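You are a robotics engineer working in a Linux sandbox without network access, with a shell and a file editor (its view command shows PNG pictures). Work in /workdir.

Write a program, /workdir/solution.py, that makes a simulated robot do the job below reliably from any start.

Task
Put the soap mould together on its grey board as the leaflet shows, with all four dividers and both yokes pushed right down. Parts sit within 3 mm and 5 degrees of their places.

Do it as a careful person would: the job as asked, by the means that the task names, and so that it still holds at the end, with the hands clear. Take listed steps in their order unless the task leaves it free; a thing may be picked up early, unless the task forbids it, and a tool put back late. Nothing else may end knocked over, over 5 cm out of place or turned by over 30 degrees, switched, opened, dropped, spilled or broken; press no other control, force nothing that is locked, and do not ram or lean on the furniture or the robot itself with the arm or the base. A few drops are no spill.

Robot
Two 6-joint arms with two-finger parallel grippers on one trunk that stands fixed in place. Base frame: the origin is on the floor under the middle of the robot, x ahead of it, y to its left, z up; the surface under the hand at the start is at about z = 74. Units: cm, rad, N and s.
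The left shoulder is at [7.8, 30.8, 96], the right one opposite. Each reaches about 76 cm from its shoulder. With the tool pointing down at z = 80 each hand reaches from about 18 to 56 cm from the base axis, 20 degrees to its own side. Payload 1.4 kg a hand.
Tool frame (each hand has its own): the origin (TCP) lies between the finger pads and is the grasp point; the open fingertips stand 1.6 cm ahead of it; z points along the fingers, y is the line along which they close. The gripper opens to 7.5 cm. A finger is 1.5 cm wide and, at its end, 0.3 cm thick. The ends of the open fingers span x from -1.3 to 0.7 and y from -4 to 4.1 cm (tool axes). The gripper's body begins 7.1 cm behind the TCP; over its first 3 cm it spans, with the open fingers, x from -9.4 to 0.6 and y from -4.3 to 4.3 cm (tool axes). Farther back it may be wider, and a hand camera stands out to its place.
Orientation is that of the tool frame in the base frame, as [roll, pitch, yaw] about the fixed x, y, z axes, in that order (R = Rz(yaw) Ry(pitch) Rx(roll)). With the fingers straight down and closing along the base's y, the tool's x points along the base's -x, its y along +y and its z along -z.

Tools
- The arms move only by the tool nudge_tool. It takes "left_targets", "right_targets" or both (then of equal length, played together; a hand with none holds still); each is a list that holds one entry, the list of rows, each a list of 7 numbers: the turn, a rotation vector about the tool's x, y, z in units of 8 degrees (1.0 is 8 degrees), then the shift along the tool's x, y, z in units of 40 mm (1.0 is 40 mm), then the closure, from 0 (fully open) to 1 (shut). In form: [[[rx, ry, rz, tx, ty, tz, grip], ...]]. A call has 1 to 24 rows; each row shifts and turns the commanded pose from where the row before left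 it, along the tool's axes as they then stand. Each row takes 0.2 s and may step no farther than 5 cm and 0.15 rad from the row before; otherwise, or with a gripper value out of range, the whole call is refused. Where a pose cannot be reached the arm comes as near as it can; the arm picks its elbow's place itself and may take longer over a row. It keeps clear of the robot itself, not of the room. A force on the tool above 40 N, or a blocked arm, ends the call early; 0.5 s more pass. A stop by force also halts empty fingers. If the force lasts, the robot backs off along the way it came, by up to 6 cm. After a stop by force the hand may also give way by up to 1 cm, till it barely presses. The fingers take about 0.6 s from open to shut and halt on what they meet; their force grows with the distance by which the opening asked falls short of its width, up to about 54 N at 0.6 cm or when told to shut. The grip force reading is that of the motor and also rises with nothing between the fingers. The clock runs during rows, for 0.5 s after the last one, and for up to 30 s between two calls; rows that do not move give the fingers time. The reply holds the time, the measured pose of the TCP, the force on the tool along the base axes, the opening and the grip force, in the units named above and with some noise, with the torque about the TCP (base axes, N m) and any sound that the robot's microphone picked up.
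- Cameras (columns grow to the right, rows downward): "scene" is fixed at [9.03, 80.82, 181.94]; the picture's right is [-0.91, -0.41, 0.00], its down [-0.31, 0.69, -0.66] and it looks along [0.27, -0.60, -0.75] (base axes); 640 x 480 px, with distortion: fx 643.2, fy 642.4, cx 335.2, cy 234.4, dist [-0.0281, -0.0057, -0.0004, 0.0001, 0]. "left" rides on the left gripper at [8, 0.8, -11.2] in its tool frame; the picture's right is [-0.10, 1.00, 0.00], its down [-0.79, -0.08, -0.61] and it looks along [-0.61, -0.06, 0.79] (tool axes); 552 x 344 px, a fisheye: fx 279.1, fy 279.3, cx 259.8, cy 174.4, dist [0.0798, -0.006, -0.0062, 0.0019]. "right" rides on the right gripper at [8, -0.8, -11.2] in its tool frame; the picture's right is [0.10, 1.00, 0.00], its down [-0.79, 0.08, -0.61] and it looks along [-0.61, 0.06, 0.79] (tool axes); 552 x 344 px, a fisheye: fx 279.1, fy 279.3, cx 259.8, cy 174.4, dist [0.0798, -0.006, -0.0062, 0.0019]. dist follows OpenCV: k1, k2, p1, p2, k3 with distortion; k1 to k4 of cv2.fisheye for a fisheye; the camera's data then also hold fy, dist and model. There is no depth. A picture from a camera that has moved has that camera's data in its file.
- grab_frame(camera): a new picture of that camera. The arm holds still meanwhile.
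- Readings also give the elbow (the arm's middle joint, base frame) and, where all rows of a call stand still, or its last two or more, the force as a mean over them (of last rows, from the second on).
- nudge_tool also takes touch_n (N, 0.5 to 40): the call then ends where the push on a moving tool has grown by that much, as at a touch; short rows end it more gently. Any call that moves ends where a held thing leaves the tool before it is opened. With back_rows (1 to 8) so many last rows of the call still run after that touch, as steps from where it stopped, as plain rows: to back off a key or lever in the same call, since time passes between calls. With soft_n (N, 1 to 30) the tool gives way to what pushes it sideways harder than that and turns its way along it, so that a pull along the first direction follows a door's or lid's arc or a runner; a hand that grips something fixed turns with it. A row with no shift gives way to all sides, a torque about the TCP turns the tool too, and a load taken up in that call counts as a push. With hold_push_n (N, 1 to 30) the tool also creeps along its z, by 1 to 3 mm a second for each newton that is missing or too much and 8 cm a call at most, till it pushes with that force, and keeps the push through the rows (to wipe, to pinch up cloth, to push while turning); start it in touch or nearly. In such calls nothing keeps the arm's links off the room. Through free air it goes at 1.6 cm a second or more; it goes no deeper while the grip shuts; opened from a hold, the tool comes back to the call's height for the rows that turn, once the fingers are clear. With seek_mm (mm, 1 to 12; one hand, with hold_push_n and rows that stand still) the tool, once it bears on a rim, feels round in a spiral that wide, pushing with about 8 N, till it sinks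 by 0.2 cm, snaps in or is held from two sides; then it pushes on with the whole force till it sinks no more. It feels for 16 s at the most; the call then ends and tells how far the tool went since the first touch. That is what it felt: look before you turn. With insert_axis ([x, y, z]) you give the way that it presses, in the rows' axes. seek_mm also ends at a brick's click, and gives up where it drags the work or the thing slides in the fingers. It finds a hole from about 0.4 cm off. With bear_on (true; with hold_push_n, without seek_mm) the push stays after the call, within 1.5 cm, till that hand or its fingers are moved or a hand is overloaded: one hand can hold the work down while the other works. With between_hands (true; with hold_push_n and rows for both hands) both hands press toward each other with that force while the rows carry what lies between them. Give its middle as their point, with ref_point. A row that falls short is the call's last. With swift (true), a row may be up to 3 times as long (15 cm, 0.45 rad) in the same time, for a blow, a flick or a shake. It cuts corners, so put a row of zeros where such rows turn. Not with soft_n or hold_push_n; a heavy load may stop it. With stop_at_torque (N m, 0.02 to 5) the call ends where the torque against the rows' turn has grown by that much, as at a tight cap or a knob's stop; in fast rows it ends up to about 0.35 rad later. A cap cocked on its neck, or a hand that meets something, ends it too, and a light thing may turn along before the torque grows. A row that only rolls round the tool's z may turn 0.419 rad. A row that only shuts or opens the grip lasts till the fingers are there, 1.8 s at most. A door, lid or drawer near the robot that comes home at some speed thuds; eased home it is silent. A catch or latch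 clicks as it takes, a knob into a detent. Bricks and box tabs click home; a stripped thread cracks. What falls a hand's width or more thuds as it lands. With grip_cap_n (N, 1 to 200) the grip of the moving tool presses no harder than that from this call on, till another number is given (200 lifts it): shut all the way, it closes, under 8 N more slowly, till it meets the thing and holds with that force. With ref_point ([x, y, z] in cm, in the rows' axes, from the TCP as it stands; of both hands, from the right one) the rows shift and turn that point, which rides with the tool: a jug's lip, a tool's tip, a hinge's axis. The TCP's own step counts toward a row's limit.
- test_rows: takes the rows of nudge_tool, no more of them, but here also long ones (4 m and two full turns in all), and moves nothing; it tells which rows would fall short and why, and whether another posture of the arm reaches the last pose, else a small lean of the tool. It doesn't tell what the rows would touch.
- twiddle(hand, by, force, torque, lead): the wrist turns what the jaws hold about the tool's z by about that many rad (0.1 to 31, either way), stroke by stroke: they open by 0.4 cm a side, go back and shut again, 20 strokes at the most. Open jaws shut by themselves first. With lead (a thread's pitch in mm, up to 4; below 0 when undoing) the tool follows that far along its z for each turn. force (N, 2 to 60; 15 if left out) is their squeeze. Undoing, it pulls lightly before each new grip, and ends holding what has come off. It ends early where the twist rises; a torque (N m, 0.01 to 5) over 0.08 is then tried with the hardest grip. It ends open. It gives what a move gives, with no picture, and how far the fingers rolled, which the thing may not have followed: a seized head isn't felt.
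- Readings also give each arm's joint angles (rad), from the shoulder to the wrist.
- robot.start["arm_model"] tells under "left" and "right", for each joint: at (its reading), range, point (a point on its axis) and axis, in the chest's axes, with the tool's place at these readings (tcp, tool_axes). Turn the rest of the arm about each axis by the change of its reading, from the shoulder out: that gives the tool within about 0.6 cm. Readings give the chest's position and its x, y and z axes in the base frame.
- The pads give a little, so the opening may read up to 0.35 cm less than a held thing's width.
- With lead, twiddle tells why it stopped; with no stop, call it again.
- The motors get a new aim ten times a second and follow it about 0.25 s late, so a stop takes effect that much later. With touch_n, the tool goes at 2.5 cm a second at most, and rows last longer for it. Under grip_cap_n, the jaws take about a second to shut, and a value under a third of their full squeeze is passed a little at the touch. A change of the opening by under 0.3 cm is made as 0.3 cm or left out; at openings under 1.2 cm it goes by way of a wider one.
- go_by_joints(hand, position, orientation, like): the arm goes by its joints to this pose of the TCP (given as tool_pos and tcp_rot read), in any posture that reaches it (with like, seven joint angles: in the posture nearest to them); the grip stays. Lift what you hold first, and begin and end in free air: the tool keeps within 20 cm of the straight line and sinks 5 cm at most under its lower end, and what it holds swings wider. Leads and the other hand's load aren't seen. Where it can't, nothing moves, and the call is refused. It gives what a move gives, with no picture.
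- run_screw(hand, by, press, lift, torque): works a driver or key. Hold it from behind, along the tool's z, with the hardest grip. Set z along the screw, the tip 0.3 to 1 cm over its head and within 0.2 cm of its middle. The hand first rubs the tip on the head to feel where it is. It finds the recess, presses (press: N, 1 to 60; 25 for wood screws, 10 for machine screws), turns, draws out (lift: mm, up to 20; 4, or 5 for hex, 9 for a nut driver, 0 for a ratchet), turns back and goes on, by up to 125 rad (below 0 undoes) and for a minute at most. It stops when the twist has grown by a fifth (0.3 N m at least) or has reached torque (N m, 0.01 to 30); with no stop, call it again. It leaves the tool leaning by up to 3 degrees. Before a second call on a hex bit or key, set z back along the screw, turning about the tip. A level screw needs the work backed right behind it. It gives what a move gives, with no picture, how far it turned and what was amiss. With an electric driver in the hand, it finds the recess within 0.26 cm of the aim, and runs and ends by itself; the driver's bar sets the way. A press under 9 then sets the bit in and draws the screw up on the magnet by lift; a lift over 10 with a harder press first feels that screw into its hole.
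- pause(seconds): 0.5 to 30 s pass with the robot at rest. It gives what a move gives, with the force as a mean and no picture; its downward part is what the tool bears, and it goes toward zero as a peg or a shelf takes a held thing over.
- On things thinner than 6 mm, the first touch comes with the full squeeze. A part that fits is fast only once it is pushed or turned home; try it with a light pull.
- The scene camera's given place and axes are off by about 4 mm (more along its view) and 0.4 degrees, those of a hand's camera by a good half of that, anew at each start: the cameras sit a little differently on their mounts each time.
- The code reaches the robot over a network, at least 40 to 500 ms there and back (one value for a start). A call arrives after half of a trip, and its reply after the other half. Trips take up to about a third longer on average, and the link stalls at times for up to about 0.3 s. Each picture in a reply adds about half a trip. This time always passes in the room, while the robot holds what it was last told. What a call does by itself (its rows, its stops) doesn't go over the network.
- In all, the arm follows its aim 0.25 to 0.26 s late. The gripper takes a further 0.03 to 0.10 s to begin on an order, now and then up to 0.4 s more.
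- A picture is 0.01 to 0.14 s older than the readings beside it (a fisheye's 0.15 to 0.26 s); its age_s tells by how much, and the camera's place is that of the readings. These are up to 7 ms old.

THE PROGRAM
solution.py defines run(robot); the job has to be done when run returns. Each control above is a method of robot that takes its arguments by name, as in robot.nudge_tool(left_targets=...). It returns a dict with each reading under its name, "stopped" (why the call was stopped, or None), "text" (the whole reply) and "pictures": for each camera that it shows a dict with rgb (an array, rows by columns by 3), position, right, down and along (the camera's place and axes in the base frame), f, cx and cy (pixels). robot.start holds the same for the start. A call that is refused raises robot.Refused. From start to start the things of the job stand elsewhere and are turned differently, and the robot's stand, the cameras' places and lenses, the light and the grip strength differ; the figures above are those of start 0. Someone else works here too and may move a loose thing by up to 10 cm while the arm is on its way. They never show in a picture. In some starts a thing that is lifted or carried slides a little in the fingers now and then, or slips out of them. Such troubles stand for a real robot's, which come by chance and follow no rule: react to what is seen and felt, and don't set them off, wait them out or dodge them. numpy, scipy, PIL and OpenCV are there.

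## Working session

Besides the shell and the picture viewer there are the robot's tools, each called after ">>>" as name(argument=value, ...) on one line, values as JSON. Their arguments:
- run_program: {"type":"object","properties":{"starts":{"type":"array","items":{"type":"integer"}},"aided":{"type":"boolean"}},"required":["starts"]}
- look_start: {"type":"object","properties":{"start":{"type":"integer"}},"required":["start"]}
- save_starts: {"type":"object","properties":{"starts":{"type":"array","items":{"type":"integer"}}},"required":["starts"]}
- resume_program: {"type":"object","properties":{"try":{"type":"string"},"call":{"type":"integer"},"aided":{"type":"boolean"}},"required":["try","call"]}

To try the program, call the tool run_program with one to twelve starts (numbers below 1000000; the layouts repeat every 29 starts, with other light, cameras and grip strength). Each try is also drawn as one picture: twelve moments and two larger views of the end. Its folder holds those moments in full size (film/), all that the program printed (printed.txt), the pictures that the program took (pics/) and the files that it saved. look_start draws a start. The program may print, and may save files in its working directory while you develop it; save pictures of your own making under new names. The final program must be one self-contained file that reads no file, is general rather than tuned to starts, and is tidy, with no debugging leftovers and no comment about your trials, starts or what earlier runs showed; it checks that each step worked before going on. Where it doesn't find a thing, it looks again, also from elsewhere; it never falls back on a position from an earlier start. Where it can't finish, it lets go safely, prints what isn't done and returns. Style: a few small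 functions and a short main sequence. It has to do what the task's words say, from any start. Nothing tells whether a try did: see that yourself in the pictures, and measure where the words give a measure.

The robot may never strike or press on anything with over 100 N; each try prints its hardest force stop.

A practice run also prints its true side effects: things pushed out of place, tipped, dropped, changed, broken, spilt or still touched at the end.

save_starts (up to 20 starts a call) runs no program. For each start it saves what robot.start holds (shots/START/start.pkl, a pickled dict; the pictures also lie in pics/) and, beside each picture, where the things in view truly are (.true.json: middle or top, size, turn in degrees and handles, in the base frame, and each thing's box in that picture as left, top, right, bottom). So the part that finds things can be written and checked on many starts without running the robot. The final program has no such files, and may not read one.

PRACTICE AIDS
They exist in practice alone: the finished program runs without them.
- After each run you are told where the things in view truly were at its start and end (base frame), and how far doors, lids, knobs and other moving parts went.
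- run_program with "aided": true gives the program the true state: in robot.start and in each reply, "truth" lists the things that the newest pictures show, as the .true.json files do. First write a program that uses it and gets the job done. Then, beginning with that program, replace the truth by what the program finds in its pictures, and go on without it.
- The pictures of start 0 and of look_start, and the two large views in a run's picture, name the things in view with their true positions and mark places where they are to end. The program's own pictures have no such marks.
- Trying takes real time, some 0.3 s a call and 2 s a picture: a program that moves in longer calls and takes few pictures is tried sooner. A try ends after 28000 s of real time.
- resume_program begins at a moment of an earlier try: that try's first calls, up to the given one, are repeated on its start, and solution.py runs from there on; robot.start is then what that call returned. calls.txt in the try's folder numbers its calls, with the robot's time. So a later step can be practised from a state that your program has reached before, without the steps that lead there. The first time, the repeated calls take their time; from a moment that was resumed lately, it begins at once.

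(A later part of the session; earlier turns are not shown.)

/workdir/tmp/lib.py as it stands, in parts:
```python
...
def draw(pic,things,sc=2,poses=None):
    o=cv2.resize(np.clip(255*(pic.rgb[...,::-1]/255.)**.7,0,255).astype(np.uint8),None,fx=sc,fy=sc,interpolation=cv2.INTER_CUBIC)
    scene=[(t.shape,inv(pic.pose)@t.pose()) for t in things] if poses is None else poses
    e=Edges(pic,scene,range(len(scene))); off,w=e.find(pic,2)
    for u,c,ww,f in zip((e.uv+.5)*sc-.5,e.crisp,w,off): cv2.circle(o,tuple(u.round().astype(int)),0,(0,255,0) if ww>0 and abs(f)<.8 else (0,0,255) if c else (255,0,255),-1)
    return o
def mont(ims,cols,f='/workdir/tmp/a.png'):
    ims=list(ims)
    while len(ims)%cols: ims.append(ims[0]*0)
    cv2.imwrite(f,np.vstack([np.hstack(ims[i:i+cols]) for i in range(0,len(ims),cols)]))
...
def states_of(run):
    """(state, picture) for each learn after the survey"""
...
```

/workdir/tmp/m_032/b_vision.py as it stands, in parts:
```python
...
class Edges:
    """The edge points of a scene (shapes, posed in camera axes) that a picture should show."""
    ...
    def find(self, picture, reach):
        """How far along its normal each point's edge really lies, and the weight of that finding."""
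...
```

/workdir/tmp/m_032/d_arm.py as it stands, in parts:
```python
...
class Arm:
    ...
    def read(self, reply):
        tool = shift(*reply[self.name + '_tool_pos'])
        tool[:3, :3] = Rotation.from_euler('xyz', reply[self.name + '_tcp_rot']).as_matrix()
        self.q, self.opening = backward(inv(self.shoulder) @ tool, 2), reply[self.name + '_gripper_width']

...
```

```bash
cd /workdir && sed -n '/^\[34[0-9]\]/,$p' runs/032_start238/notes.txt | grep -v "guess" | head -80; cat runs/032_start238/printed.txt | tail -20
```

```text
[340]   load 8.0 1.0 open 0.33 [-0.   -0.01  0.01 -0.19 -0.18 -0.02] 0.09
[340]   TILT -0.2 0.081
[340]     SEEN [ 0.36 -0.47 -0.56 26.94 26.76]
[341]     miss [ 0.12  0.17 -0.06 28.33 28.13]
[343]   load 6.0 1.0 open 0.33 [-0.01 -0.01  0.01 -0.19 -0.13 -0.02] 0.01
[343]   TILT 0.1 0.072
[343]     SEEN [ 0.46  0.09 -0.48 28.24 28.04]
[344]   sink 1.6 [ 0.23  0.93  0.93 16.5  16.33]
[345]   sink 0.95 [ 0.99 -0.73 -1.17  9.58  9.19]
[347]   load 1.0 1.0 open 0.33 [-0.01 -0.01  0.01 -0.19 -0.16 -0.02] 0.0
[347]   TILT -0.2 0.096
[347]   DIP 2.25 [ 0.5  -0.15 -0.24  9.51  8.93] 0 0
[348]   sink 0.6 [-0.23  1.03  1.36  6.44  6.44]
[349]   sink -0.7 [ 1.8   1.19  1.14 -0.6  -0.35]
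[349]   DOWN [ 0.17  0.8   1.29 -0.6  -0.35]
[353]   LEFT side 336.0 0.94 [ 0.49 -0.53  0.32  0.52  0.04 -0.07]
[353]   LEFT side 197.0 0.9 [-0.68 -0.25  0.36 -1.18  0.02 -0.03]
[353]   LEFT end 114.0 0.94 [-0.39 -1.51  0.3  -0.27 -0.19 -0.04]
[353]   LEFT end 112.0 0.92 [ 1.14  1.25 -0.19  1.32  0.02 -0.17]
[353]   LEFT long divider 161.0 0.72 [-0.02 -0.66  0.74  1.14  0.05  0.28]
[353]   LEFT cross divider 51.0 1.0 [ 0.06  0.59  0.62 -0.3  -0.04  0.1 ]
[353]   LEFT cross divider 75.0 0.72 [-0.64  0.03  0.35  0.31 -0.4  -0.12]
[353]   LEFT cross divider 135.0 0.87 [-0.81  0.48  0.23  0.01  0.15 -0.07]
[353] MOVE yoke R6.0/40 t10 shallow c11
[356]   GONE yoke 141.00988611039733 0.9318104835967378
[356] TROUBLE the yoke is not where it was
[365] MOVE yoke R6.0/35 t20 shallow c12
[368]   GONE yoke 86.68918659744153 0.9307872153898249
[368] TROUBLE the yoke is not where it was
[377] MOVE yoke R6.0/35 t20 shallow c12
[380]   GONE yoke 182.6947475656893 0.54021666676653
[380] TROUBLE the yoke is not where it was
[389] MOVE yoke R6.0/35 t20 shallow c12
[392]   seen 148.8724628386807 0.99 [-0.13 -0.01  0.1   0.04  0.02  0.07]
[393]   down [-0.12  0.07 -0.07  0.11 -0.17 -0.11]
[397]   load 75.1485691210398 0.61 open 1.52 [-0.1   0.02 -0.12  0.06  1.37  0.3 ] 0.12
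[401]   load 72.40719528584953 0.72 open 1.52 [-0.1   0.03 -0.17  0.02  1.    0.18] 0.36
[404]   load 73.43183257059523 0.75 open 1.52 [-0.1   0.03 -0.18  0.05  0.88  0.18] 0.23
[404]   SLID [-0.03 -0.01 -0.08  0.05 -1.03  0.03] 1 74.30410727605603 0.76
[405]     miss [-0.68  2.21  1.05 26.65 26.11]
[406]     miss [ 1.31  0.79  1.74 23.01 24.55]
[407]     miss [ 0.61 -0.96 -0.45 28.1  28.43]
[408]     miss [-0.27  1.43  0.97 26.27 26.62]
[410]   load 71.32129914778596 0.73 open 1.52 [-0.12  0.02 -0.27  0.11 -0.19  0.22] 0.0
[410]     SEEN [ 0.52  0.65  0.29 26.38 26.8 ]
[411]     miss [ 0.79 -0.91 -0.7  26.43 26.66]
[412]     miss [-0.01 -0.28 -0.05 26.96 27.17]
[414]   load 69.3278426052652 0.8 open 1.52 [-0.12  0.02 -0.28  0.12 -0.21  0.23] 0.0
[414]     SEEN [-0.02  0.16  0.12 27.03 27.18]
[415]   sink 1.55 [ 0.14  0.48  0.44 15.56 15.71]
[416]   sink 0.9 [-0.41 -1.02 -1.1  10.8  10.24]
[418]   load 74.33296292006165 0.72 open 1.52 [-0.12  0.02 -0.28  0.16 -0.22  0.22] 0.0
[418]   DIP 2.2 [-0.93 -0.64 -0.78 10.62 10.03] 0 0
[419]     miss [-0.62 -0.37 -0.26 18.84 18.6 ]
[421]   load 68.32247122719929 0.81 open 1.52 [-0.12  0.01 -0.29  0.17 -0.21  0.22] 0.0
[421]     SEEN [-0.4   0.19  0.02 18.8  18.55]
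[422]   sink 0.55 [-0.9  -0.97 -1.19  9.36  8.39]
[423]   sink -0.1 [-1.02 -0.64 -0.86  0.79 -0.18]
[425]   load 71.68387807814088 0.88 open 1.52 [-0.12  0.01 -0.32  0.19 -0.38  0.22] 0.0
[425]   DIP 1.2 [-1.28 -0.47 -0.77  1.46  0.07] 0 0
[426]   sink -0.7 [-1.31 -1.22 -1.32  0.11 -1.47]
[426]   DOWN [-0.41 -0.36 -0.68  0.11 -1.47]
[430]   LEFT side 64.0 0.98 [ 0.69 -0.11  0.41  1.13 -0.02 -0.11]
[430]   LEFT side 209.0 0.93 [-0.87 -0.41 -0.   -1.01 -0.08 -0.05]
[430]   LEFT end 22.0 0.91 [-0.72 -1.55  0.15 -0.76 -0.12  0.01]
[430]   LEFT end 121.0 0.98 [ 0.63  0.69  0.25 -0.08  0.07 -0.27]
[430]   LEFT long divider 153.0 0.9 [-0.3  -1.01  0.79  0.9  -0.03  0.15]
[430]   LEFT cross divider 89.0 0.98 [-0.46  0.24  0.42 -0.36 -0.34 -0.13]
[430]   LEFT cross divider 116.0 0.98 [-0.9  -0.78  0.55 -0.62 -0.17 -0.1 ]
[430]   LEFT cross divider 118.0 0.98 [-1.18 -0.21  0.36 -0.24 -0.05 -0.4 ]
[430]   LEFT yoke 106.83796136359136 0.86 [ 0.01 -0.01  0.03 -0.02 -0.04 -0.2 ]
[430] MOVE yoke R6.0/5 shallow c4
[433]   seen 183.6835222058023 0.86 [ 0.04 -0.05 -0.    0.02 -0.01  0.19]
[434]   down [ 0.21  0.01  0.15 -0.08  0.26  0.18]
[438]   load 77.0 0.95 open 1.53 [ 0.02 -0.    0.04  0.    0.73  0.02] 0.0
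[442]   load 77.0 0.77 open 1.53 [ 0.02 -0.    0.04  0.05  0.75  0.03] 0.25
[445]   load 68.0 0.84 open 1.53 [ 0.01 -0.    0.06  0.08  0.72  0.04] 0.26
[445]   SLID [ 0.01  0.    0.09  0.12 -0.85  0.06] 1 69.0 0.99
[446]     miss [ 3.32  0.32  1.27 24.31 26.19]
[447]     miss [ 1.37 -0.2  -0.41 25.19 25.87]
Setback: the yoke is not where it was.
Setback: the yoke is not where it was.
Setback: the yoke is not where it was.
The mould is together.
calls 488 pictures 121 cpu 66 MB 291
```

```bash
cd /workdir/tmp && cat t44.py | head -40; python3 t44.py 032_start238:356 032_start238:368 032_start238:380 032_start238:392; cat ../m/b_vision.py
```

```text
exec(open('/workdir/tmp/lib.py').read())
out=[]
for a in sys.argv[1:]:
    run,c=a.split(':'); c=int(c)
    s,pic=[(s,p) for s,p in states_of(run) if s['call']==c][0]
    print(a,s['ok'],[(t[0][:4],int(t[2]),round(float(t[3]),2)) for t in s['things'] if t[2]>0])
    o=cv2.resize(draw(pic(),None,2,s['scene']),None,fx=.75,fy=.75,interpolation=cv2.INTER_AREA); cv2.putText(o,a,(5,25),0,.8,(255,255,255),2); out.append(o)
mont(out,2)
032_start238:356 True [('yoke', 141, 0.93)]
032_start238:368 True [('yoke', 86, 0.93)]
032_start238:380 True [('yoke', 182, 0.54)]
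032_start238:392 True [('yoke', 148, 0.99)]
# ---------------------------------------------------------------- pictures

# Each colour as (log red/green, log blue/green, log brightness) beside the gripper's grey, and its spread.
HUES = np.array([[-.3, -.17, .75], [-.03, .05, .2], [0, -.03, 1.25], [.28, -.65, .7],
                 [.55, -.2, .1], [-1, .5, .4], [.4, -.38, 0]], np.float32)
SPREADS = np.array([[.1, .09, .45], [.07, .07, .35], [.07, .08, .35], [.1, .2, .5],
                    [.15, .12, .5], [.35, .2, .6], [.1, .12, .5]], np.float32)


def camera_pose(shot):
    T = shift(*shot['position'])
    T[:3, :3] = Rotation.from_matrix(np.column_stack([shot['right'], shot['down'], shot['along']])).as_matrix()
    return T


def sample(image, uv):
    """The image's values at these pixels (rows by columns by 2), zero outside."""
    uv = uv.astype(np.float32)
    return cv2.remap(image, uv[..., 0], uv[..., 1], cv2.INTER_LINEAR)


class Picture:
    """A hand camera's picture, with its colours told apart and the hand masked out."""

    def __init__(self, shot, arm):
        self.arm, self.q, self.pose = arm, arm.q, None
        self.rgb = shot['rgb'].astype(np.float32)
        self.focus, self.centre = np.array([shot['f'], shot['fy']]), np.array([shot['cx'], shot['cy']])
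        self.bulge = [*shot['dist'][::-1], 1]
        smooth = cv2.GaussianBlur(self.rgb, (0, 0), .6) + 2
        r, g, b = np.moveaxis(np.log(smooth / np.median(smooth[305:335, 200:330], (0, 1))), -1, 0)
        tone = np.stack([r - g, b - g, g], -1)
        odds = np.array([np.exp(-.5 * (((tone - h) / s)**2).sum(-1)) for h, s in zip(HUES, SPREADS)])
        self.clear = self.beside_hand(inv(arm.mount), arm.opening)
        self.colours = odds / (odds.sum(0) + 1e-3) * self.clear

    def pixels(self, points):
        aside = np.sqrt(points[..., X]**2 + points[..., Y]**2) + 1e-9
        angle = np.minimum(np.arctan2(aside, points[..., Z]), 1.4)
        return points[..., :2] * (angle * np.polyval(self.bulge, angle**2) / aside)[..., None] * self.focus + self.centre

    def rays(self, uv):
        xy = (uv - self.centre) / self.focus
        angle = radius = length(xy)[..., None] + 1e-9
        for _ in range(6):
            angle = radius / np.polyval(self.bulge, angle**2)
        return np.concatenate([xy * np.sin(angle) / radius, np.cos(angle)], -1)

    def beside_hand(self, tool, opening):
        solids = [list(product((-9.4, .6), np.linspace(-5, 5, 5), (-5.7, -11)))]
        for side, i in product((-1, 1), range(len(FINGER) - 1)):
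            solids.append([(x, side * (opening / 2 + y), z)
                           for z, x0, thick in FINGER[i:i + 2] for x in (x0, .6) for y in (0, thick)])
        clear = np.pad(np.ones(np.array(self.rgb.shape[:2]) - 2, np.uint8), 1)
        for corners in solids:
            cv2.fillConvexPoly(clear, cv2.convexHull(self.pixels(put(tool, np.array(corners))).astype(np.int32)), 0)
        return (ndimage.distance_transform_edt(clear) > 6).astype(np.float32)

    def at(self, image, points):
        """The values of one of this picture's layers where it shows these world points."""
        return sample(image, self.pixels(put(inv(self.pose), points)))


def cast(rays, scene):
    """For each ray from the camera: the distance to what it hits, that thing's index and a number for the face,
    which leaves the face's axis when divided by three."""
    depth, thing, face = np.full(len(rays), 1e3), np.full(len(rays), -1), np.zeros(len(rays), int)
    for index, (shape, pose) in enumerate(scene):
        eye, ways = inv(pose)[:3, 3], rays @ pose[:3, :3] + 1e-12
        a, b = (shape.bounds[:, 0] - eye) / ways, (shape.bounds[:, 1] - eye) / ways
        near = np.flatnonzero(np.minimum(a, b).max(1) < np.maximum(a, b).min(1))
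        for box in shape.boxes:
            a, b = (box[:, 0] - eye) / ways[near], (box[:, 1] - eye) / ways[near]
            enter, axis = np.minimum(a, b).max(1), np.minimum(a, b).argmax(1)
            hit = (enter > 0) & (enter < np.maximum(a, b).min(1)) & (enter < depth[near])
            i, enter, axis = near[hit], enter[hit], axis[hit]
            depth[i], thing[i] = enter, index
            face[i] = 9000 * index + axis + 3 * np.round(50 * (eye[axis] + enter * ways[i, axis]))
    return depth, thing, face


class Edges:
    """The edge points of a scene (shapes, posed in camera axes) that a picture should show."""

    def __init__(self, picture, scene, wanted):
        owner = np.concatenate([np.full(len(scene[i][0].points), i) for i in wanted])
        own = np.vstack([scene[i][0].points for i in wanted])
        spots = np.vstack([put(scene[i][1], scene[i][0].points) for i in wanted])
        ways = np.vstack([scene[i][0].tangents @ scene[i][1][:3, :3].T for i in wanted])
        uv = picture.pixels(spots)
        along = picture.pixels(spots + .01 * ways) - uv
        normal = along[:, ::-1] * [1, -1] / (length(along)[:, None] + 1e-9)
        keep = np.flatnonzero((sample(picture.clear, uv[None])[0] > .99) & (length(spots) < 60))
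        keep = keep[cast(spots[keep] / length(spots[keep])[:, None], scene)[0] > length(spots[keep]) - .03]
        beside = uv[keep, None] + normal[keep, None] * np.array([-2.2, -.15, .15, 2.2])[:, None]
        _, thing, face = cast(picture.rays(beside).reshape(-1, 3), scene)
        face, colour = face.reshape(-1, 4), np.array([s.colour for s, _ in scene] + [TABLE])[thing].reshape(-1, 4)
        self.crisp, self.outline = [(v[:, 0] == v[:, 1]) & (v[:, 1] != v[:, 2]) & (v[:, 2] == v[:, 3])
                                    for v in (face, colour)]
        self.owner, self.points, self.uv, self.normal = owner[keep], own[keep], uv[keep], normal[keep]
        self.sides = colour[:, 1:3]
        self.across = np.concatenate([scene[i][0].tangents[:, Y] > 0 for i in wanted])[keep]
        on_top = 1 * (face[:, 1:3] % 3 == Z)  # the narrow top of a blue divider is its brightest face
        self.brighter = (self.sides == BLUE).all(1) * (on_top[:, 1] - on_top[:, 0])
        line = np.concatenate([scene[i][0].lines + 1000 * i for i in wanted])[keep]
        self.size = np.minimum(1, length(along[keep]) * 25)  # points that crowd into one pixel count as one
        self.weight = np.minimum(1, length(along[keep]) * 8) * 4 / np.sqrt(np.bincount(line, self.crisp)[line] + 1)

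    def find(self, picture, reach):
        """How far along its normal each point's edge really lies, and the weight of that finding."""
        if not len(self.uv):
            return np.zeros(0), np.zeros(0)
        step = .5 if reach > 3 else .25
        pad, row = int(2 / step), np.arange(len(self.uv))
        ticks = np.arange(-reach - 2, reach + 2.01, step)
        lines = self.uv[:, None] + self.normal[:, None] * ticks[:, None]
        colours = np.array([sample(layer, lines) for layer in picture.colours])
        lead = colours[self.sides[:, 0], row] - colours[self.sides[:, 1], row]
        change, ticks = lead[:, :-2 * pad] - lead[:, 2 * pad:], ticks[pad:-pad]
        nearness = np.exp(-.5 * (ticks / reach)**2) * (sample(picture.clear, lines)[:, pad:-pad] > .5)
        if reach > 3:
            best = (change * nearness).argmax(1)
            return ticks[best], self.weight * self.outline * ((change * nearness)[row, best] > .5)
        along = self.normal[:, None, ::-1] * [1, -1]
        shade = sum(sample(picture.rgb, lines + k * along) for k in (-1, 0, 1)) / 3
        rise = shade[:, pad + 3:3 - pad] - shade[:, pad - 3:-3 - pad]
        slope = length(rise) * (self.brighter[:, None] * rise.sum(-1) >= 0)
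        best = (slope * nearness).argmax(1)
        peak = slope[row, best]
        crest = np.maximum(slope - .6 * peak[:, None], 0) * (abs(ticks - ticks[best, None]) < 1.6)
        found = (self.crisp & (peak > 9) & (abs(ticks[best]) < reach)
                 & ((self.sides[:, 0] == self.sides[:, 1]) | (change[row, best] > .2)))
        return crest @ ticks / (crest.sum(1) + 1e-9), self.weight * found * np.minimum(1, peak / 30)**2
```

View /workdir/tmp/a.png

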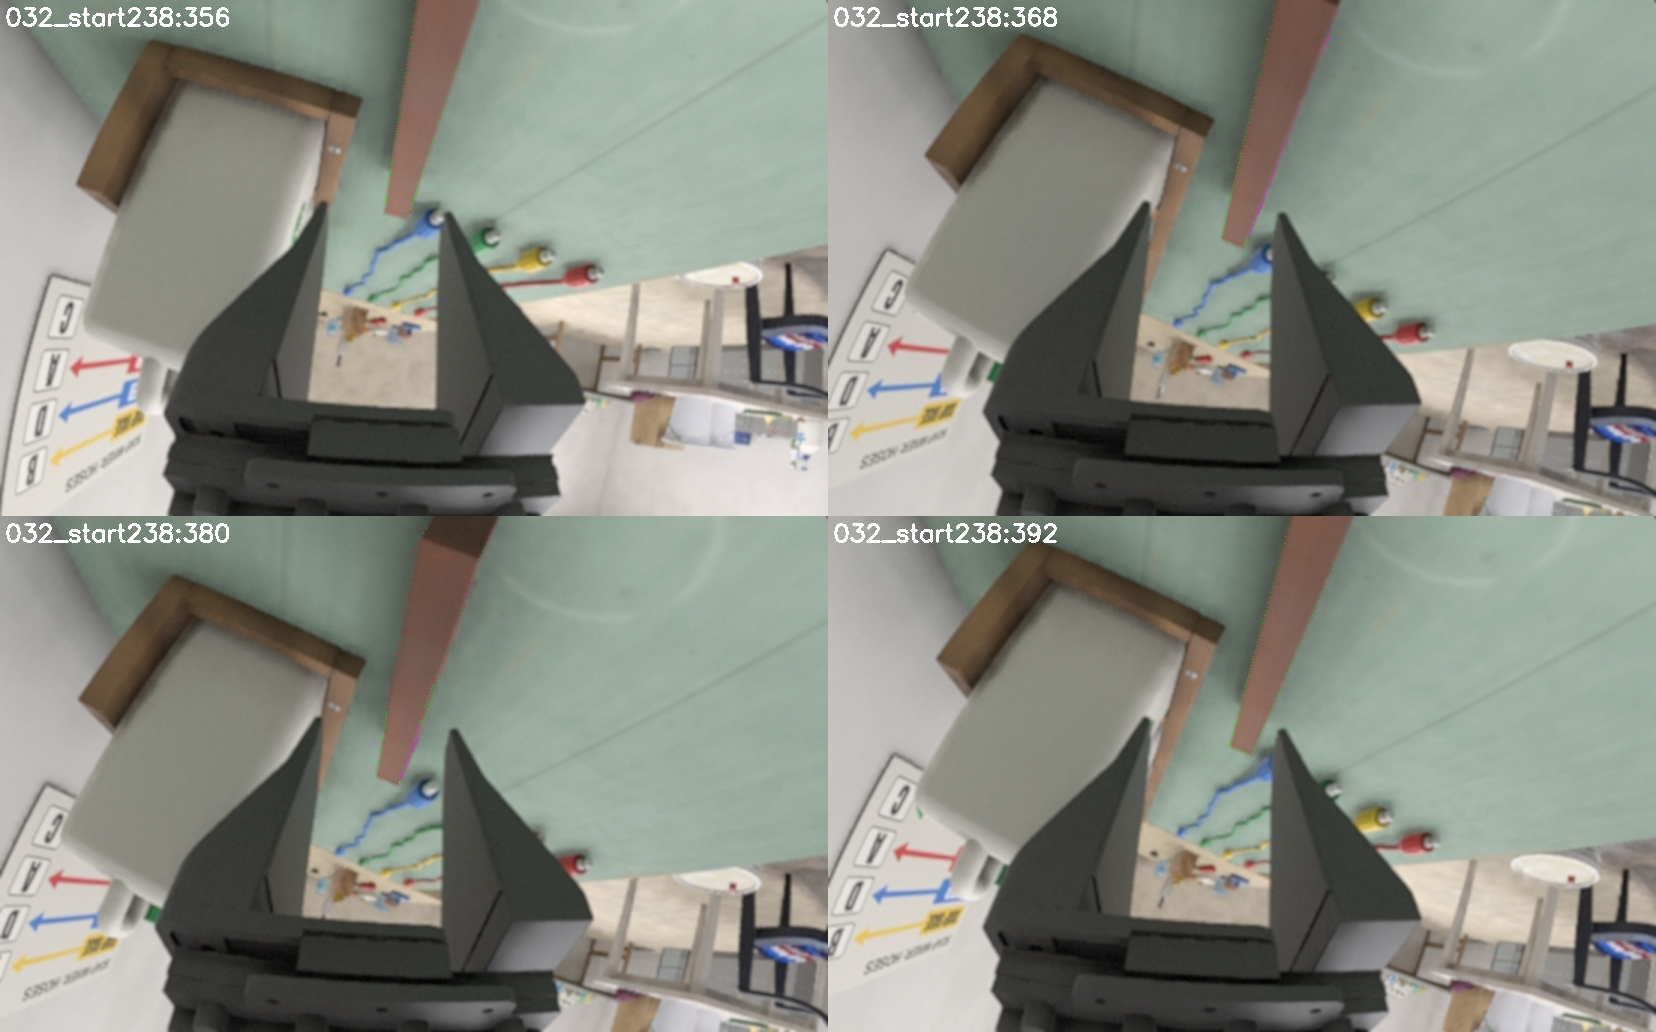

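```bash
cd /workdir && cat m/c_belief.py; cat tmp/lib.py; cat tmp/devlog.py
```

```text
# ---------------------------------------------------------------- what is known, and how well

def spread(cm, degrees):
    """Standard deviations for a pose: three shifts and three turns."""
    return np.r_[np.broadcast_to(cm, 3), np.broadcast_to(degrees, 3) * DEG]


def neighbours(x):
    """The state, followed by copies of it with a tiny step in each of its numbers."""
    return x + TINY * np.eye(len(x) + 1, len(x), -1)


class Belief:
    """All unknown numbers with their covariance: a Kalman filter's state."""

    def __init__(self):
        self.x, self.P = np.zeros(0), np.zeros((0, 0))

    def add(self, sigma):
        self.x, self.P = np.r_[self.x, 0 * sigma], block_diag(self.P, np.diag(sigma**2))
        return np.arange(len(self.x) - len(sigma), len(self.x))

    def fade(self, at, sigma, keep=0.):
        self.x[at] *= keep
        self.P[at] *= keep
        self.P[:, at] *= keep
        self.loosen(at, sigma * np.sqrt(1 - keep**2))

    def loosen(self, at, sigma):
        self.P[at, at] += sigma**2

    def observe(self, miss, sigma):
        """Takes in one measurement; miss tells how far states are from it."""
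        values = miss(neighbours(self.x))
        slope = (values[1:] - values[0]) / TINY
        gain = self.P @ slope / (slope @ self.P @ slope + sigma**2)
        self.x, self.P = self.x - gain * values[0], self.P - np.outer(gain, slope @ self.P)


class Thing:
    """A body whose pose the pictures refine. While an arm holds it, that pose is in the tool's axes."""

    def __init__(self, belief, shape, pose, sigma, seat=None):
        self.belief, self.shape, self.at = belief, shape, belief.add(sigma)
        self.origin, self.holder, self.seat = pose, None, seat
        self.shown, self.match, self.end_match, self.failures = 0, 0., 0., []

    def reset(self, pose, sigma, holder=None):
        self.origin, self.holder = pose, holder
        self.belief.fade(self.at, sigma)

    def loosen(self, sigma):
        self.belief.loosen(self.at, sigma)

    def own_pose(self, x=None):
        change = twist((self.belief.x if x is None else x)[..., self.at])
        return change @ self.origin if self.holder else self.origin @ change

    def pose(self, x=None):
        return self.holder.tool(x=x) @ self.own_pose(x) if self.holder else self.own_pose(x)


STANDING = spread((.5, .5, .02), (.2, .1, 3))
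FIXED = spread(1e-3, 1e-3)


def findings(picture, scene, reach):
    """Edge points as lines in the picture: owner, own coordinates, line normal, line offset, weight."""
    edges = Edges(picture, scene, range(len(scene)))
    offset, weight = edges.find(picture, reach)
    return edges, (edges.owner, edges.points, edges.normal, (edges.normal * edges.uv).sum(1) + offset, weight)


def misses(picture, poses, lines):
    """How many pixels each point lies off its line, and how that changes with the pose matrix of its owner."""
    owner, points, normal, offset, _ = lines
    points = np.c_[points, np.ones(len(points))]
    spots = np.einsum('nij,nj->ni', poses[owner, :3], points)
    across = (picture.pixels(spots + 1e-4 * np.eye(4, 3, -1)[:, None]) * normal).sum(-1)
    return across[0] - offset, (((across[1:] - across[0]).T / 1e-4)[:, :, None] * points[:, None]).reshape(-1, 12)


def adjust(picture, poses_for, x, prior, lines, scale):
    """Robust Gauss-Newton steps that bring the edge points onto their lines. Gives the state and its information."""
    mean, information = prior
    for _ in range(3):
        poses = poses_for(neighbours(x))
        slopes = (poses[:, 1:, :3] - poses[:, :1, :3]).reshape(len(poses), len(x), 12) / TINY
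        miss, gain = misses(picture, poses[:, 0], lines)
        J = np.zeros((len(miss), len(x)))
        for i in np.unique(lines[0]):
            J[lines[0] == i] = gain[lines[0] == i] @ slopes[i].T
        weight = lines[-1] / (1 + (miss / scale)**2)**2 / max(2 * scale, 1)**2
        H = information + J.T @ (J * weight[:, None])
        x = x - np.linalg.solve(H, information @ (x - mean) + J.T @ (weight * miss))
    return x, H


def fit(picture, shapes, poses_for, x, prior, reach):
    """Fits the state to a picture, from coarse to fine. Also gives, for each shape, the edge points due, the share
    of them that was found, and that share among the short edges across it, which fix it along its length."""
    for reach in [r for r in (30, 20, 12, 6, 3) if r <= reach] + [2, 2]:
        edges, lines = findings(picture, list(zip(shapes, poses_for(x))), reach)
        x, H = adjust(picture, poses_for, x, prior, lines, reach / (2.5 if reach > 3 else 4))
    good = (abs(misses(picture, poses_for(x), lines)[0]) < .8) & (lines[-1] > 0)
    due, found, due_across, found_across = [np.bincount(edges.owner, edges.size * (points & kind), len(shapes))
                                            for kind in (True, edges.across) for points in (edges.crisp, good)]
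    return x, H, due, found / np.maximum(due, 1), (found_across + 2) / (due_across + 2)


import glob,pickle,sys,time,json
for f in sorted(glob.glob('/workdir/m/[a-y]_*.py')): exec(compile(open(f).read(),f,'exec'))
np.set_printoptions(precision=2,suppress=True,linewidth=190)
TRUTH=pickle.load(open('/workdir/tmp/truth.pkl','rb'))
def true_board(s):
    L=[t for t in TRUTH[s%29] if t['name']=='long divider'][0]
    return flat(*L['centre'][:2],L['yaw']*DEG,74)@flat(-6.5,21.4,-90*DEG)
def draw(pic,things,sc=2,poses=None):
    o=cv2.resize(np.clip(255*(pic.rgb[...,::-1]/255.)**.7,0,255).astype(np.uint8),None,fx=sc,fy=sc,interpolation=cv2.INTER_CUBIC)
    scene=[(t.shape,inv(pic.pose)@t.pose()) for t in things] if poses is None else poses
    e=Edges(pic,scene,range(len(scene))); off,w=e.find(pic,2)
    for u,c,ww,f in zip((e.uv+.5)*sc-.5,e.crisp,w,off): cv2.circle(o,tuple(u.round().astype(int)),0,(0,255,0) if ww>0 and abs(f)<.8 else (0,0,255) if c else (255,0,255),-1)
    return o
def mont(ims,cols,f='/workdir/tmp/a.png'):
    ims=list(ims)
    while len(ims)%cols: ims.append(ims[0]*0)
    cv2.imwrite(f,np.vstack([np.hstack(ims[i:i+cols]) for i in range(0,len(ims),cols)]))
def shots_of(run):
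    d=glob.glob(f'/workdir/runs/{run}')[0]; st,L=pickle.load(open(d+'/log.pkl','rb')); fs=[f for f in sorted(glob.glob(d+'/pics/*.png'),key=lambda f:int(f.split('/')[-1].split('_')[0])) if '/000_' not in f]
    out=[]; last=st
    for n,k,r in L:
        if n=='grab_frame':
            f=fs[len(out)]; r['pictures'][k['camera']]['rgb']=cv2.imread(f)[...,::-1].copy(); out.append((k['camera'],last,r,f))
        elif 'right_tool_pos' in r: last=r
    return st,out,L
def replay_survey(run,n=99):
    st,S,L=shots_of(run)
    class R: start=st
    w=World(R); P=[]; seen=set()
    for h,last,r,f in S[:n]:
        a=[a for a in w.arms if a.name==h][0]; a.read(last); p=Picture(r['pictures'][h],a); p.shot=r['pictures'][h]
        if h not in seen:
            ok=w.find_board(p,not seen); seen.add(h)
        else: ok=w.learn(p,20,.01)
        p.ok=ok; p.stat=[(int(t.shown),round(float(t.match),2)) for t in w.board]; P.append(p)
    return w,P
KIND={'mould side':(SIDE,180),'mould end':(END,90),'yoke':(YOKE,90),'long divider':(LONG,0),'cross divider':(CROSS,90)}
def true_parts(s,truth=None):
    B=inv(true_board(s)); return [(KIND[t['name']][0],B@flat(*t['centre'][:2],(t['yaw']+KIND[t['name']][1])*DEG,t['foot_top_z'][0])) for t in truth or TRUTH[s%29] if t['name'] in KIND]
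def reading(st,r,h):
    T=shift(*r[h+'_tool_pos']); T[:3,:3]=Rotation.from_euler('xyz',r[h+'_tcp_rot']).as_matrix()
    return inv(shift(*np.add(SHOULDERS[h],st['chest position'])))@T
def track(run):
    """per call: name, hand, aims (rows), q, reply"""
    st,L=pickle.load(open(glob.glob(f'/workdir/runs/{run}')[0]+'/log.pkl','rb')); A={h:reading(st,st,h) for h in SHOULDERS}; out=[]; last=None
    for i,(n,k,r) in enumerate(L):
        if n=='nudge_tool':
            h=[h for h in SHOULDERS if h+'_targets' in k][0]; aims=[A[h]]
            for row in k[h+'_targets'][0]: aims.append(aims[-1]@twist(np.r_[np.array(row[3:6])*4,np.array(row[:3])*8*DEG]))
            A[h]=aims[-1]; last=h,backward(np.array(aims))
        elif n=='go_by_joints':
            h=k['hand']; A[h]=reading(st,{h+'_tool_pos':k['position'],h+'_tcp_rot':k['orientation']},h); last=h,backward(np.array([A[h]]*2))
        elif n!='pause' or last is None: continue
        out.append((i+1,n,last[0],last[1],backward(reading(st,r,last[0])),r))
    return out
def jac(q):
    T=forward(q); D=forward(q+1e-6*np.eye(6)); return np.c_[(D[:,:3,3]-T[:3,3])/100,Rotation.from_matrix(D[:,:3,:3]@T[:3,:3].T).as_rotvec()].T/1e-6
SHAPES={s.name:s for s in (BOARD,PLATE,SIDE,END,LONG,CROSS,YOKE)}
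def states_of(run):
    """(state, picture) for each learn after the survey"""
    st,S,L=shots_of(run); d=glob.glob(f'/workdir/runs/{run}')[0]
    class R: start=st
    w=World(R); calls=[i+1 for i,c in enumerate(L) if c[0]=='grab_frame']
    for s in pickle.load(open(d+'/states.pkl','rb')):
        if s['call'] not in calls: continue
        h,last,r,f=S[calls.index(s['call'])]; a=[a for a in w.arms if a.name==h][0]; a.read(last)
        def pic(r=r,a=a,h=h,s=s,last=last):
            a.read(last); p=Picture(r['pictures'][h],a); p.pose=s['eye']; return p
        s['truth']=r.get('truth'); s['scene']=[(SHAPES[t[0]],inv(s['eye'])@t[1]) for t in s['things']]
        yield s,pic


_notes = []


def note(*a):
    _notes.append('[%d] ' % len(_log.log) + ' '.join(str(v) for v in a))


def describe(m):
    g=m.grasp; lean=np.arcsin(abs(g[X,Z]))*np.sign(g[X,Z]*-g[X,X])/DEG; sh=m.part.shape
    return 'MOVE %s %s%.1f/%d%s%s%s%s c%.0f%s'%(sh.name,m.arm.name[0].upper(),sh.half_length-abs(g[X,3]),round(lean),' t%d'%round(m.tip/DEG) if m.tip else '',' shallow'*int(abs(sh.height-g[Z,3]-max(DEPTHS[sh]))/.6),' tight'*int(m.gap-2*sh.half_width-abs(m.tip/DEG)/25<1.5),' in%d'%round(-m.goal[Y,Z]/DEG) if m.goal[Y,Z] else '',m.cost,'*' if m.seat is None else '')


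class _Log:
    def __init__(s, robot):
        s.robot, s.start, s.log, s.Refused = robot, robot.start, [], robot.Refused
    def __getattr__(s, name):
        def call(**k):
            r = getattr(s.robot, name)(**k)
            s.log.append((name, k, {a: ({c: {d: e for d, e in p.items() if d != 'rgb'} for c, p in b.items()} if a == 'pictures' else b) for a, b in r.items()}))
            if r.get('stopped') or 'out of reach' in r['text']: note('STOPPED', r.get('stopped'), r['text'][:300].replace('\n', ' '))
            return r
        return call


_run, _learn, _states = run, World.learn, []


def _learn2(w, picture, *a, **k):
    before = w.belief.x.copy()
    r = _learn(w, picture, *a, **k)
    if len(w.parts) and w.heights.min() <= 0:
        _states.append(dict(call=len(_log.log), arm=picture.arm.name, ok=r, x0=before, x=w.belief.x.copy(), sd=np.sqrt(np.diag(w.belief.P)), eye=picture.pose,
                            things=[(t.shape.name, t.pose(), t.shown, t.match, bool(t.holder), t.seat) for t in w.board + w.parts]))
    return r


World.learn = _learn2


def run(robot):
    import pickle, traceback, time
    global _log
    np.set_printoptions(precision=2, suppress=True, linewidth=170)
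    _log = _Log(robot); t = time.process_time()
    try:
        _run(_log)
    except Exception:
        note(traceback.format_exc()); print(traceback.format_exc()[-200:])
    print('calls', len(_log.log), 'pictures', sum(c[0] == 'grab_frame' for c in _log.log), 'cpu', round(time.process_time() - t), 'MB', __import__('resource').getrusage(0).ru_maxrss // 1024)
    pickle.dump((robot.start, _log.log), open('log.pkl', 'wb'))
    pickle.dump(_states, open('states.pkl', 'wb'))
    open('notes.txt', 'w').write('\n'.join(_notes) + '\n')
```

```bash
cd /workdir/tmp && cat > t71.py <<'E'
exec(open('/workdir/tmp/lib.py').read())
out=[]
for a in sys.argv[1:]:
    run,c=a.split(':'); c=int(c)
    s,pic=[(s,p) for s,p in states_of(run) if s['call']==c][0]
    p=pic(); e=Edges(p,s['scene'],range(len(s['scene']))); off,w=e.find(p,2)
    m=e.across&e.crisp
    print(a,'across',m.sum(),'\n',np.c_[e.uv[m],off[m],w[m],e.size[m]])
    o=draw(p,None,4,s['scene'])[:700,800:1500]; cv2.putText(o,a,(5,25),0,.8,(255,255,255),2); out.append(o)
mont(out,2)
E
python3 t71.py 032_start238:356 032_start238:368 032_start238:380 032_start238:392
```

```text
032_start238:356 across 6 
 [[270.78 142.35   1.83   0.     1.  ]
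 [268.1  141.66   1.92   0.     1.  ]
 [265.42 140.97   1.93   0.     1.  ]
 [262.74 140.28   1.92   0.     1.  ]
 [260.06 139.59   1.93   0.     1.  ]
 [257.39 138.91   1.92   0.     1.  ]]
032_start238:368 across 6 
 [[275.71 162.93   1.6    0.88   1.  ]
 [273.2  161.86   1.64   1.24   1.  ]
 [270.69 160.79   1.64   1.24   1.  ]
 [268.18 159.72   1.59   1.24   1.  ]
 [265.67 158.65   1.61   1.24   1.  ]
 [263.17 157.58   1.43   1.23   1.  ]]
032_start238:380 across 12 
 [[264.28 177.68   1.36   1.23   1.  ]
 [261.78 176.64   1.43   1.23   1.  ]
 [259.28 175.61   1.41   1.23   1.  ]
 [256.78 174.57   1.32   1.23   1.  ]
 [254.29 173.53   1.32   1.23   1.  ]
 [251.79 172.5    1.31   1.22   1.  ]
 [311.02  32.33   0.09   0.     1.  ]
 [304.65  29.93   1.69   0.     1.  ]
 [298.29  27.58  -0.08   0.     1.  ]
 [291.95  25.29   1.93   0.     1.  ]
 [285.62  23.04   1.83   0.     1.  ]
 [279.31  20.85   0.69   0.     1.  ]]
032_start238:392 across 6 
 [[280.91 159.03   0.2    1.23   1.  ]
 [278.42 157.94   0.28   1.23   1.  ]
 [275.92 156.86   0.16   1.23   1.  ]
 [273.43 155.77   0.07   1.23   1.  ]
 [270.94 154.68   0.21   1.23   1.  ]
 [268.46 153.6    0.13   1.23   1.  ]]
```

View /workdir/tmp/a.png

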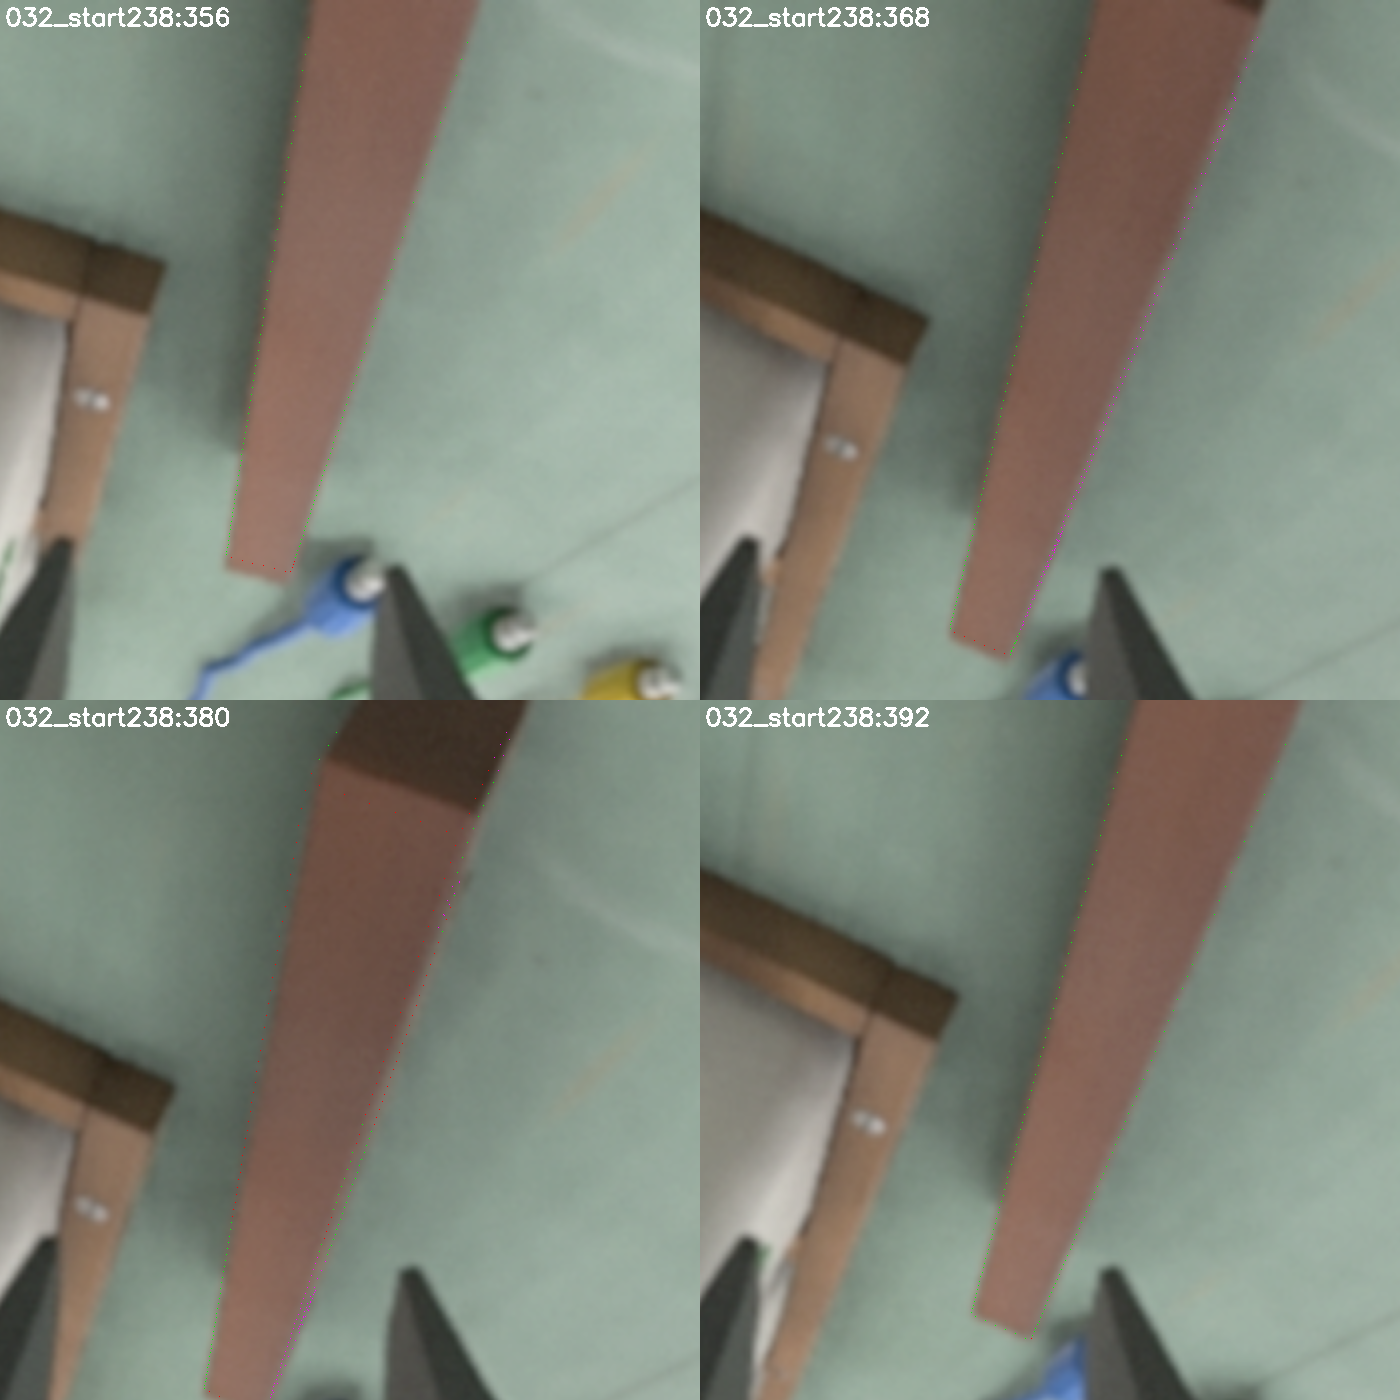

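```bash
cd /workdir && ls runs | awk -F_ '{print $1}' | sort | uniq -c | tail -14; grep -h "GONE" runs/02[4-9]*/notes.txt runs/03*/notes.txt /dev/null | wc -l; grep "GONE" runs/02[4-9]*/notes.txt runs/03*/notes.txt; cat m/d_arm.py
```

```text
      1 019
     12 020
     12 021
     12 022
     12 023
     12 024
      8 025
      6 026
     12 027
     12 028
     12 029
      1 030
     12 031
     12 032
44
runs/024_start124/notes.txt:[346]   GONE yoke 189.0 0.0
runs/024_start135/notes.txt:[662]   GONE cross divider 87.0 0.0
runs/024_start143/notes.txt:[84]   GONE yoke 111.0 0.04504504504504504
runs/024_start143/notes.txt:[381]   GONE yoke 98.0 0.0
runs/025_start101/notes.txt:[393]   GONE cross divider 138.0 0.391304347826087
runs/025_start101/notes.txt:[443]   GONE cross divider 90.0 0.3333333333333333
runs/025_start122/notes.txt:[406]   GONE cross divider 167.0 0.31137724550898205
runs/025_start122/notes.txt:[629]   GONE yoke 71.0 0.0
runs/025_start127/notes.txt:[73]   GONE side 132.0 0.21212121212121213
runs/025_start127/notes.txt:[307]   GONE cross divider 136.0 0.125
runs/025_start135/notes.txt:[598]   GONE cross divider 171.0 0.10526315789473684
runs/025_start89/notes.txt:[76]   GONE yoke 220.0 0.00909090909090909
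runs/025_start89/notes.txt:[542]   GONE cross divider 123.0 0.3089430894308943
runs/026_start100/notes.txt:[92]   GONE side 216.0 0.06944444444444445
runs/026_start116/notes.txt:[104]   GONE side 195.0 0.046153846153846156
runs/026_start126/notes.txt:[132]   GONE end 97.0 0.030927835051546393
runs/026_start135/notes.txt:[725]   GONE cross divider 158.0 0.0949367088607595
runs/026_start135/notes.txt:[2362]   GONE cross divider 188.0 0.05851063829787234
runs/026_start135/notes.txt:[2362]   GONE cross divider 171.0 0.2046783625730994
runs/026_start138/notes.txt:[306]   GONE cross divider 176.0 0.125
runs/027_start145/notes.txt:[451]   GONE yoke 168.0 0.0
runs/027_start147/notes.txt:[382]   GONE yoke 295.0 0.0
runs/027_start151/notes.txt:[554]   GONE yoke 186.0 0.005376344086021506
runs/027_start154/notes.txt:[475]   GONE yoke 181.0 0.0
runs/027_start169/notes.txt:[90]   GONE yoke 148.0 0.06756756756756757
runs/027_start169/notes.txt:[132]   GONE cross divider 177.0 0.022598870056497175
runs/027_start169/notes.txt:[163]   GONE end 198.0 0.37373737373737376
runs/027_start173/notes.txt:[81]   GONE yoke 186.0 0.016129032258064516
runs/027_start173/notes.txt:[81]   GONE yoke 198.0 0.030303030303030304
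runs/028_start182/notes.txt:[255]   GONE cross divider 109.0 0.08256880733944955
runs/028_start182/notes.txt:[682]   GONE yoke 150.0 0.06666666666666667
runs/031_start215/notes.txt:[323]   GONE yoke 168.0 0.0
runs/031_start219/notes.txt:[292]   GONE end 118.0 0.7711864406779662
runs/031_start219/notes.txt:[606]   GONE yoke 87.0 0.0
runs/031_start221/notes.txt:[84]   GONE yoke 98.0 0.01020408163265306
runs/031_start221/notes.txt:[140]   GONE long divider 145.30324973117467 0.05459551161378197
runs/031_start221/notes.txt:[140]   GONE cross divider 170.9715674488317 0.08773388595439527
runs/031_start223/notes.txt:[129]   GONE cross divider 165.0 0.04242424242424243
runs/031_start224/notes.txt:[416]   GONE yoke 185.2504502323481 0.0
runs/032_start227/notes.txt:[363]   GONE yoke 91.0 0.8351648351648352
runs/032_start229/notes.txt:[323]   GONE yoke 291.8764727983758 0.003426106908900417
runs/032_start238/notes.txt:[356]   GONE yoke 141.00988611039733 0.9318104835967378
runs/032_start238/notes.txt:[368]   GONE yoke 86.68918659744153 0.9307872153898249
runs/032_start238/notes.txt:[380]   GONE yoke 182.6947475656893 0.54021666676653
# ---------------------------------------------------------------- an arm

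FLEX = spread(.1, .2)  # how far bending and play in the joints let the tool stray
LAG = np.array([.3, .9, .6, .55, .52, .5]) * DEG  # how far friction keeps each moving joint behind its aim


class Arm:
    """Moves one arm, and maps its joint readings to where its tool truly is."""

    def __init__(self, robot, name, stand):
        self.robot, self.name, self.stand, self.belief = robot, name, stand, stand.belief
        self.shoulder = shift(*np.add(SHOULDERS[name], robot.start['chest position']))
        self.offsets = self.belief.add(np.full(6, 3 * DEG))
        self.sag = self.belief.add(np.array([.9, .3]) * DEG)
        self.footing = self.belief.add(spread(1, 1.2))
        self.mounting = self.belief.add(spread(.2, .25))
        self.flex = self.belief.add(FLEX)
        self.skew = self.belief.add(np.array([.15]))
        self.read(robot.start)
        self.mount = inv(self.shoulder @ forward(self.q)) @ camera_pose(robot.start['pictures'][name])
        self.rest = backward(about(Z, 15 * DEG * (name == 'left')) @ shift(20, 0, 5) @ DOWN)
        self.aim, self.lead, self.q_seen = self.q, 0, self.q
        self.gap, self.load, self.tied = WIDE, None, False

    def root(self, x):
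        return self.stand.pose(x) @ self.shoulder @ twist(x[..., self.footing])

    def errors(self, q, x):
        levers = FOREARM * np.sin(q[..., 1] + q[..., 2] - ELBOW_BEND), UPPER_ARM * np.sin(q[..., 1])
        sag = x[..., self.sag] * np.stack([sum(levers) / 40 - 1, levers[0] / 20 - 1], -1)
        return x[..., self.offsets] + sag @ np.eye(2, 6, 1)

    def give(self, x):
        return twist(x[..., self.flex] + x[..., self.skew] * np.eye(6)[Y])

    def tool(self, q=None, x=None):
        q, x = self.q if q is None else q, self.belief.x if x is None else x
        return self.root(x) @ forward(q + self.errors(q, x)) @ self.give(x)

    def camera(self, q, x):
        return self.tool(q, x) @ self.mount @ twist(x[..., self.mounting])

    def joints(self, tool):
        """The readings at which the tool truly has this pose."""
        x = self.belief.x
        true = backward(inv(self.root(x)) @ tool @ inv(self.give(x)))
        return true - self.errors(true - self.errors(true, x), x)

    def read(self, reply):
        tool = shift(*reply[self.name + '_tool_pos'])
        tool[:3, :3] = Rotation.from_euler('xyz', reply[self.name + '_tcp_rot']).as_matrix()
        self.q, self.opening = backward(inv(self.shoulder) @ tool, 2), reply[self.name + '_gripper_width']

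    def play(self, aims):
        """Commands these joint angles, one a row."""
        for first in range(0, len(aims), 24):
            batch = np.vstack([self.aim, aims[first:first + 24]])
            steps = untwist(inv(forward(batch[:-1])) @ forward(batch[1:]))
            rows = np.c_[steps[:, 3:] / (8 * DEG), steps[:, :3] / 4, np.full(len(steps), 1 - self.gap / WIDE)]
            try:
                reply = self.robot.nudge_tool(**{self.name + '_targets': [rows.tolist()]})
            except self.robot.Refused as refusal:
                raise Trouble(f'the {self.name} arm refused a move') from refusal
            self.aim = batch[-1]
            self.read(reply)
            if reply['stopped'] or 'out of reach' in reply['text']:
                self.resume()
                raise Trouble(f'the {self.name} arm was stopped')

    def resume(self):
        """After a stop the commanded pose is unknown; an absolute move to where the tool is makes it known."""
        self.aim, tool = self.q, self.shoulder @ forward(self.q)
        position, orientation = tool[:3, 3].tolist(), Rotation.from_matrix(tool[:3, :3]).as_euler('xyz').tolist()
        with suppress(self.robot.Refused):
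            self.read(self.robot.go_by_joints(hand=self.name, position=position, orientation=orientation))

    def follow(self, path, pace=3., free=True):
        """Runs through these joint readings at this many cm a row, leading each joint by its lag.
        What the joints then miss in free air is taken partly as an error of the command."""
        aims, start = [self.aim], self.q
        for goal in path:
            way = np.clip((goal - start) / (.1 * DEG), -1, 1)
            self.lead = LAG * way + .5 * self.lead * (1 - abs(way))
            if abs(start + self.lead - aims[-1]).max() > .3 * DEG:
                aims.extend(stride(aims[-1], start + self.lead, 4))
            aims.extend(stride(start + self.lead, goal + self.lead, pace))
            start = goal
        self.play(np.array(aims[1:]))
        miss = untwist(inv(forward(start)) @ forward(self.q)) / spread(.6, 1.2)
        self.aim = self.aim + .4 * free * (self.q - start) / max(1, length(miss))

    def glide(self, *tools, pace=1., free=True):
        """Moves the tool through these poses along straight lines."""
        poses = [self.tool()]
        for tool in tools:
            step = untwist(inv(poses[-1]) @ tool)
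            poses.extend(poses[-1] @ twist(np.linspace(0, 1, int(length(step[:3]) / 1.2) + 2)[1:, None] * step))
        path = self.joints(np.array(poses[1:]))
        if slack(path).min() < -.03:
            raise Trouble(f'the {self.name} arm does not reach')
        self.follow(path, pace, free)

    def rise(self, height):
        """Lifts the tool straight up, as far as it reaches."""
        tools = shift(0, 0, np.linspace(0, height, 21)) @ self.tool()
        self.glide(tools[max(0, np.cumprod(slack(self.joints(tools)) > .01).sum() - 1)])

    def set_gap(self, gap):
        self.gap = gap
        self.follow([self.q], free=False)

    def picture(self):
        self.read(self.robot.pause(seconds=.5))
        return Picture(self.robot.grab_frame(camera=self.name)['pictures'][self.name], self)

    def relax(self, q):
        """What a picture told about the arm's flex holds less the farther the arm has moved since."""
        self.belief.fade(self.flex, FLEX, np.exp(-2 * np.sqrt(length(q - self.q_seen)) - .002))
        self.q_seen = q


def stride(start, goal, pace):
    """Joint angles from start (left out) to goal, at most this many cm (or 2 degrees for each cm) apart."""
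    fine = forward(np.linspace(start, goal, 9))
    steps = untwist(inv(fine[:-1]) @ fine[1:])
    count = np.ceil(8 * max(length(steps[:, :3]).max(), length(steps[:, 3:]).max() / (2 * DEG), 1e-6) / pace)
    return np.linspace(start, goal, int(count) + 1)[1:]
```

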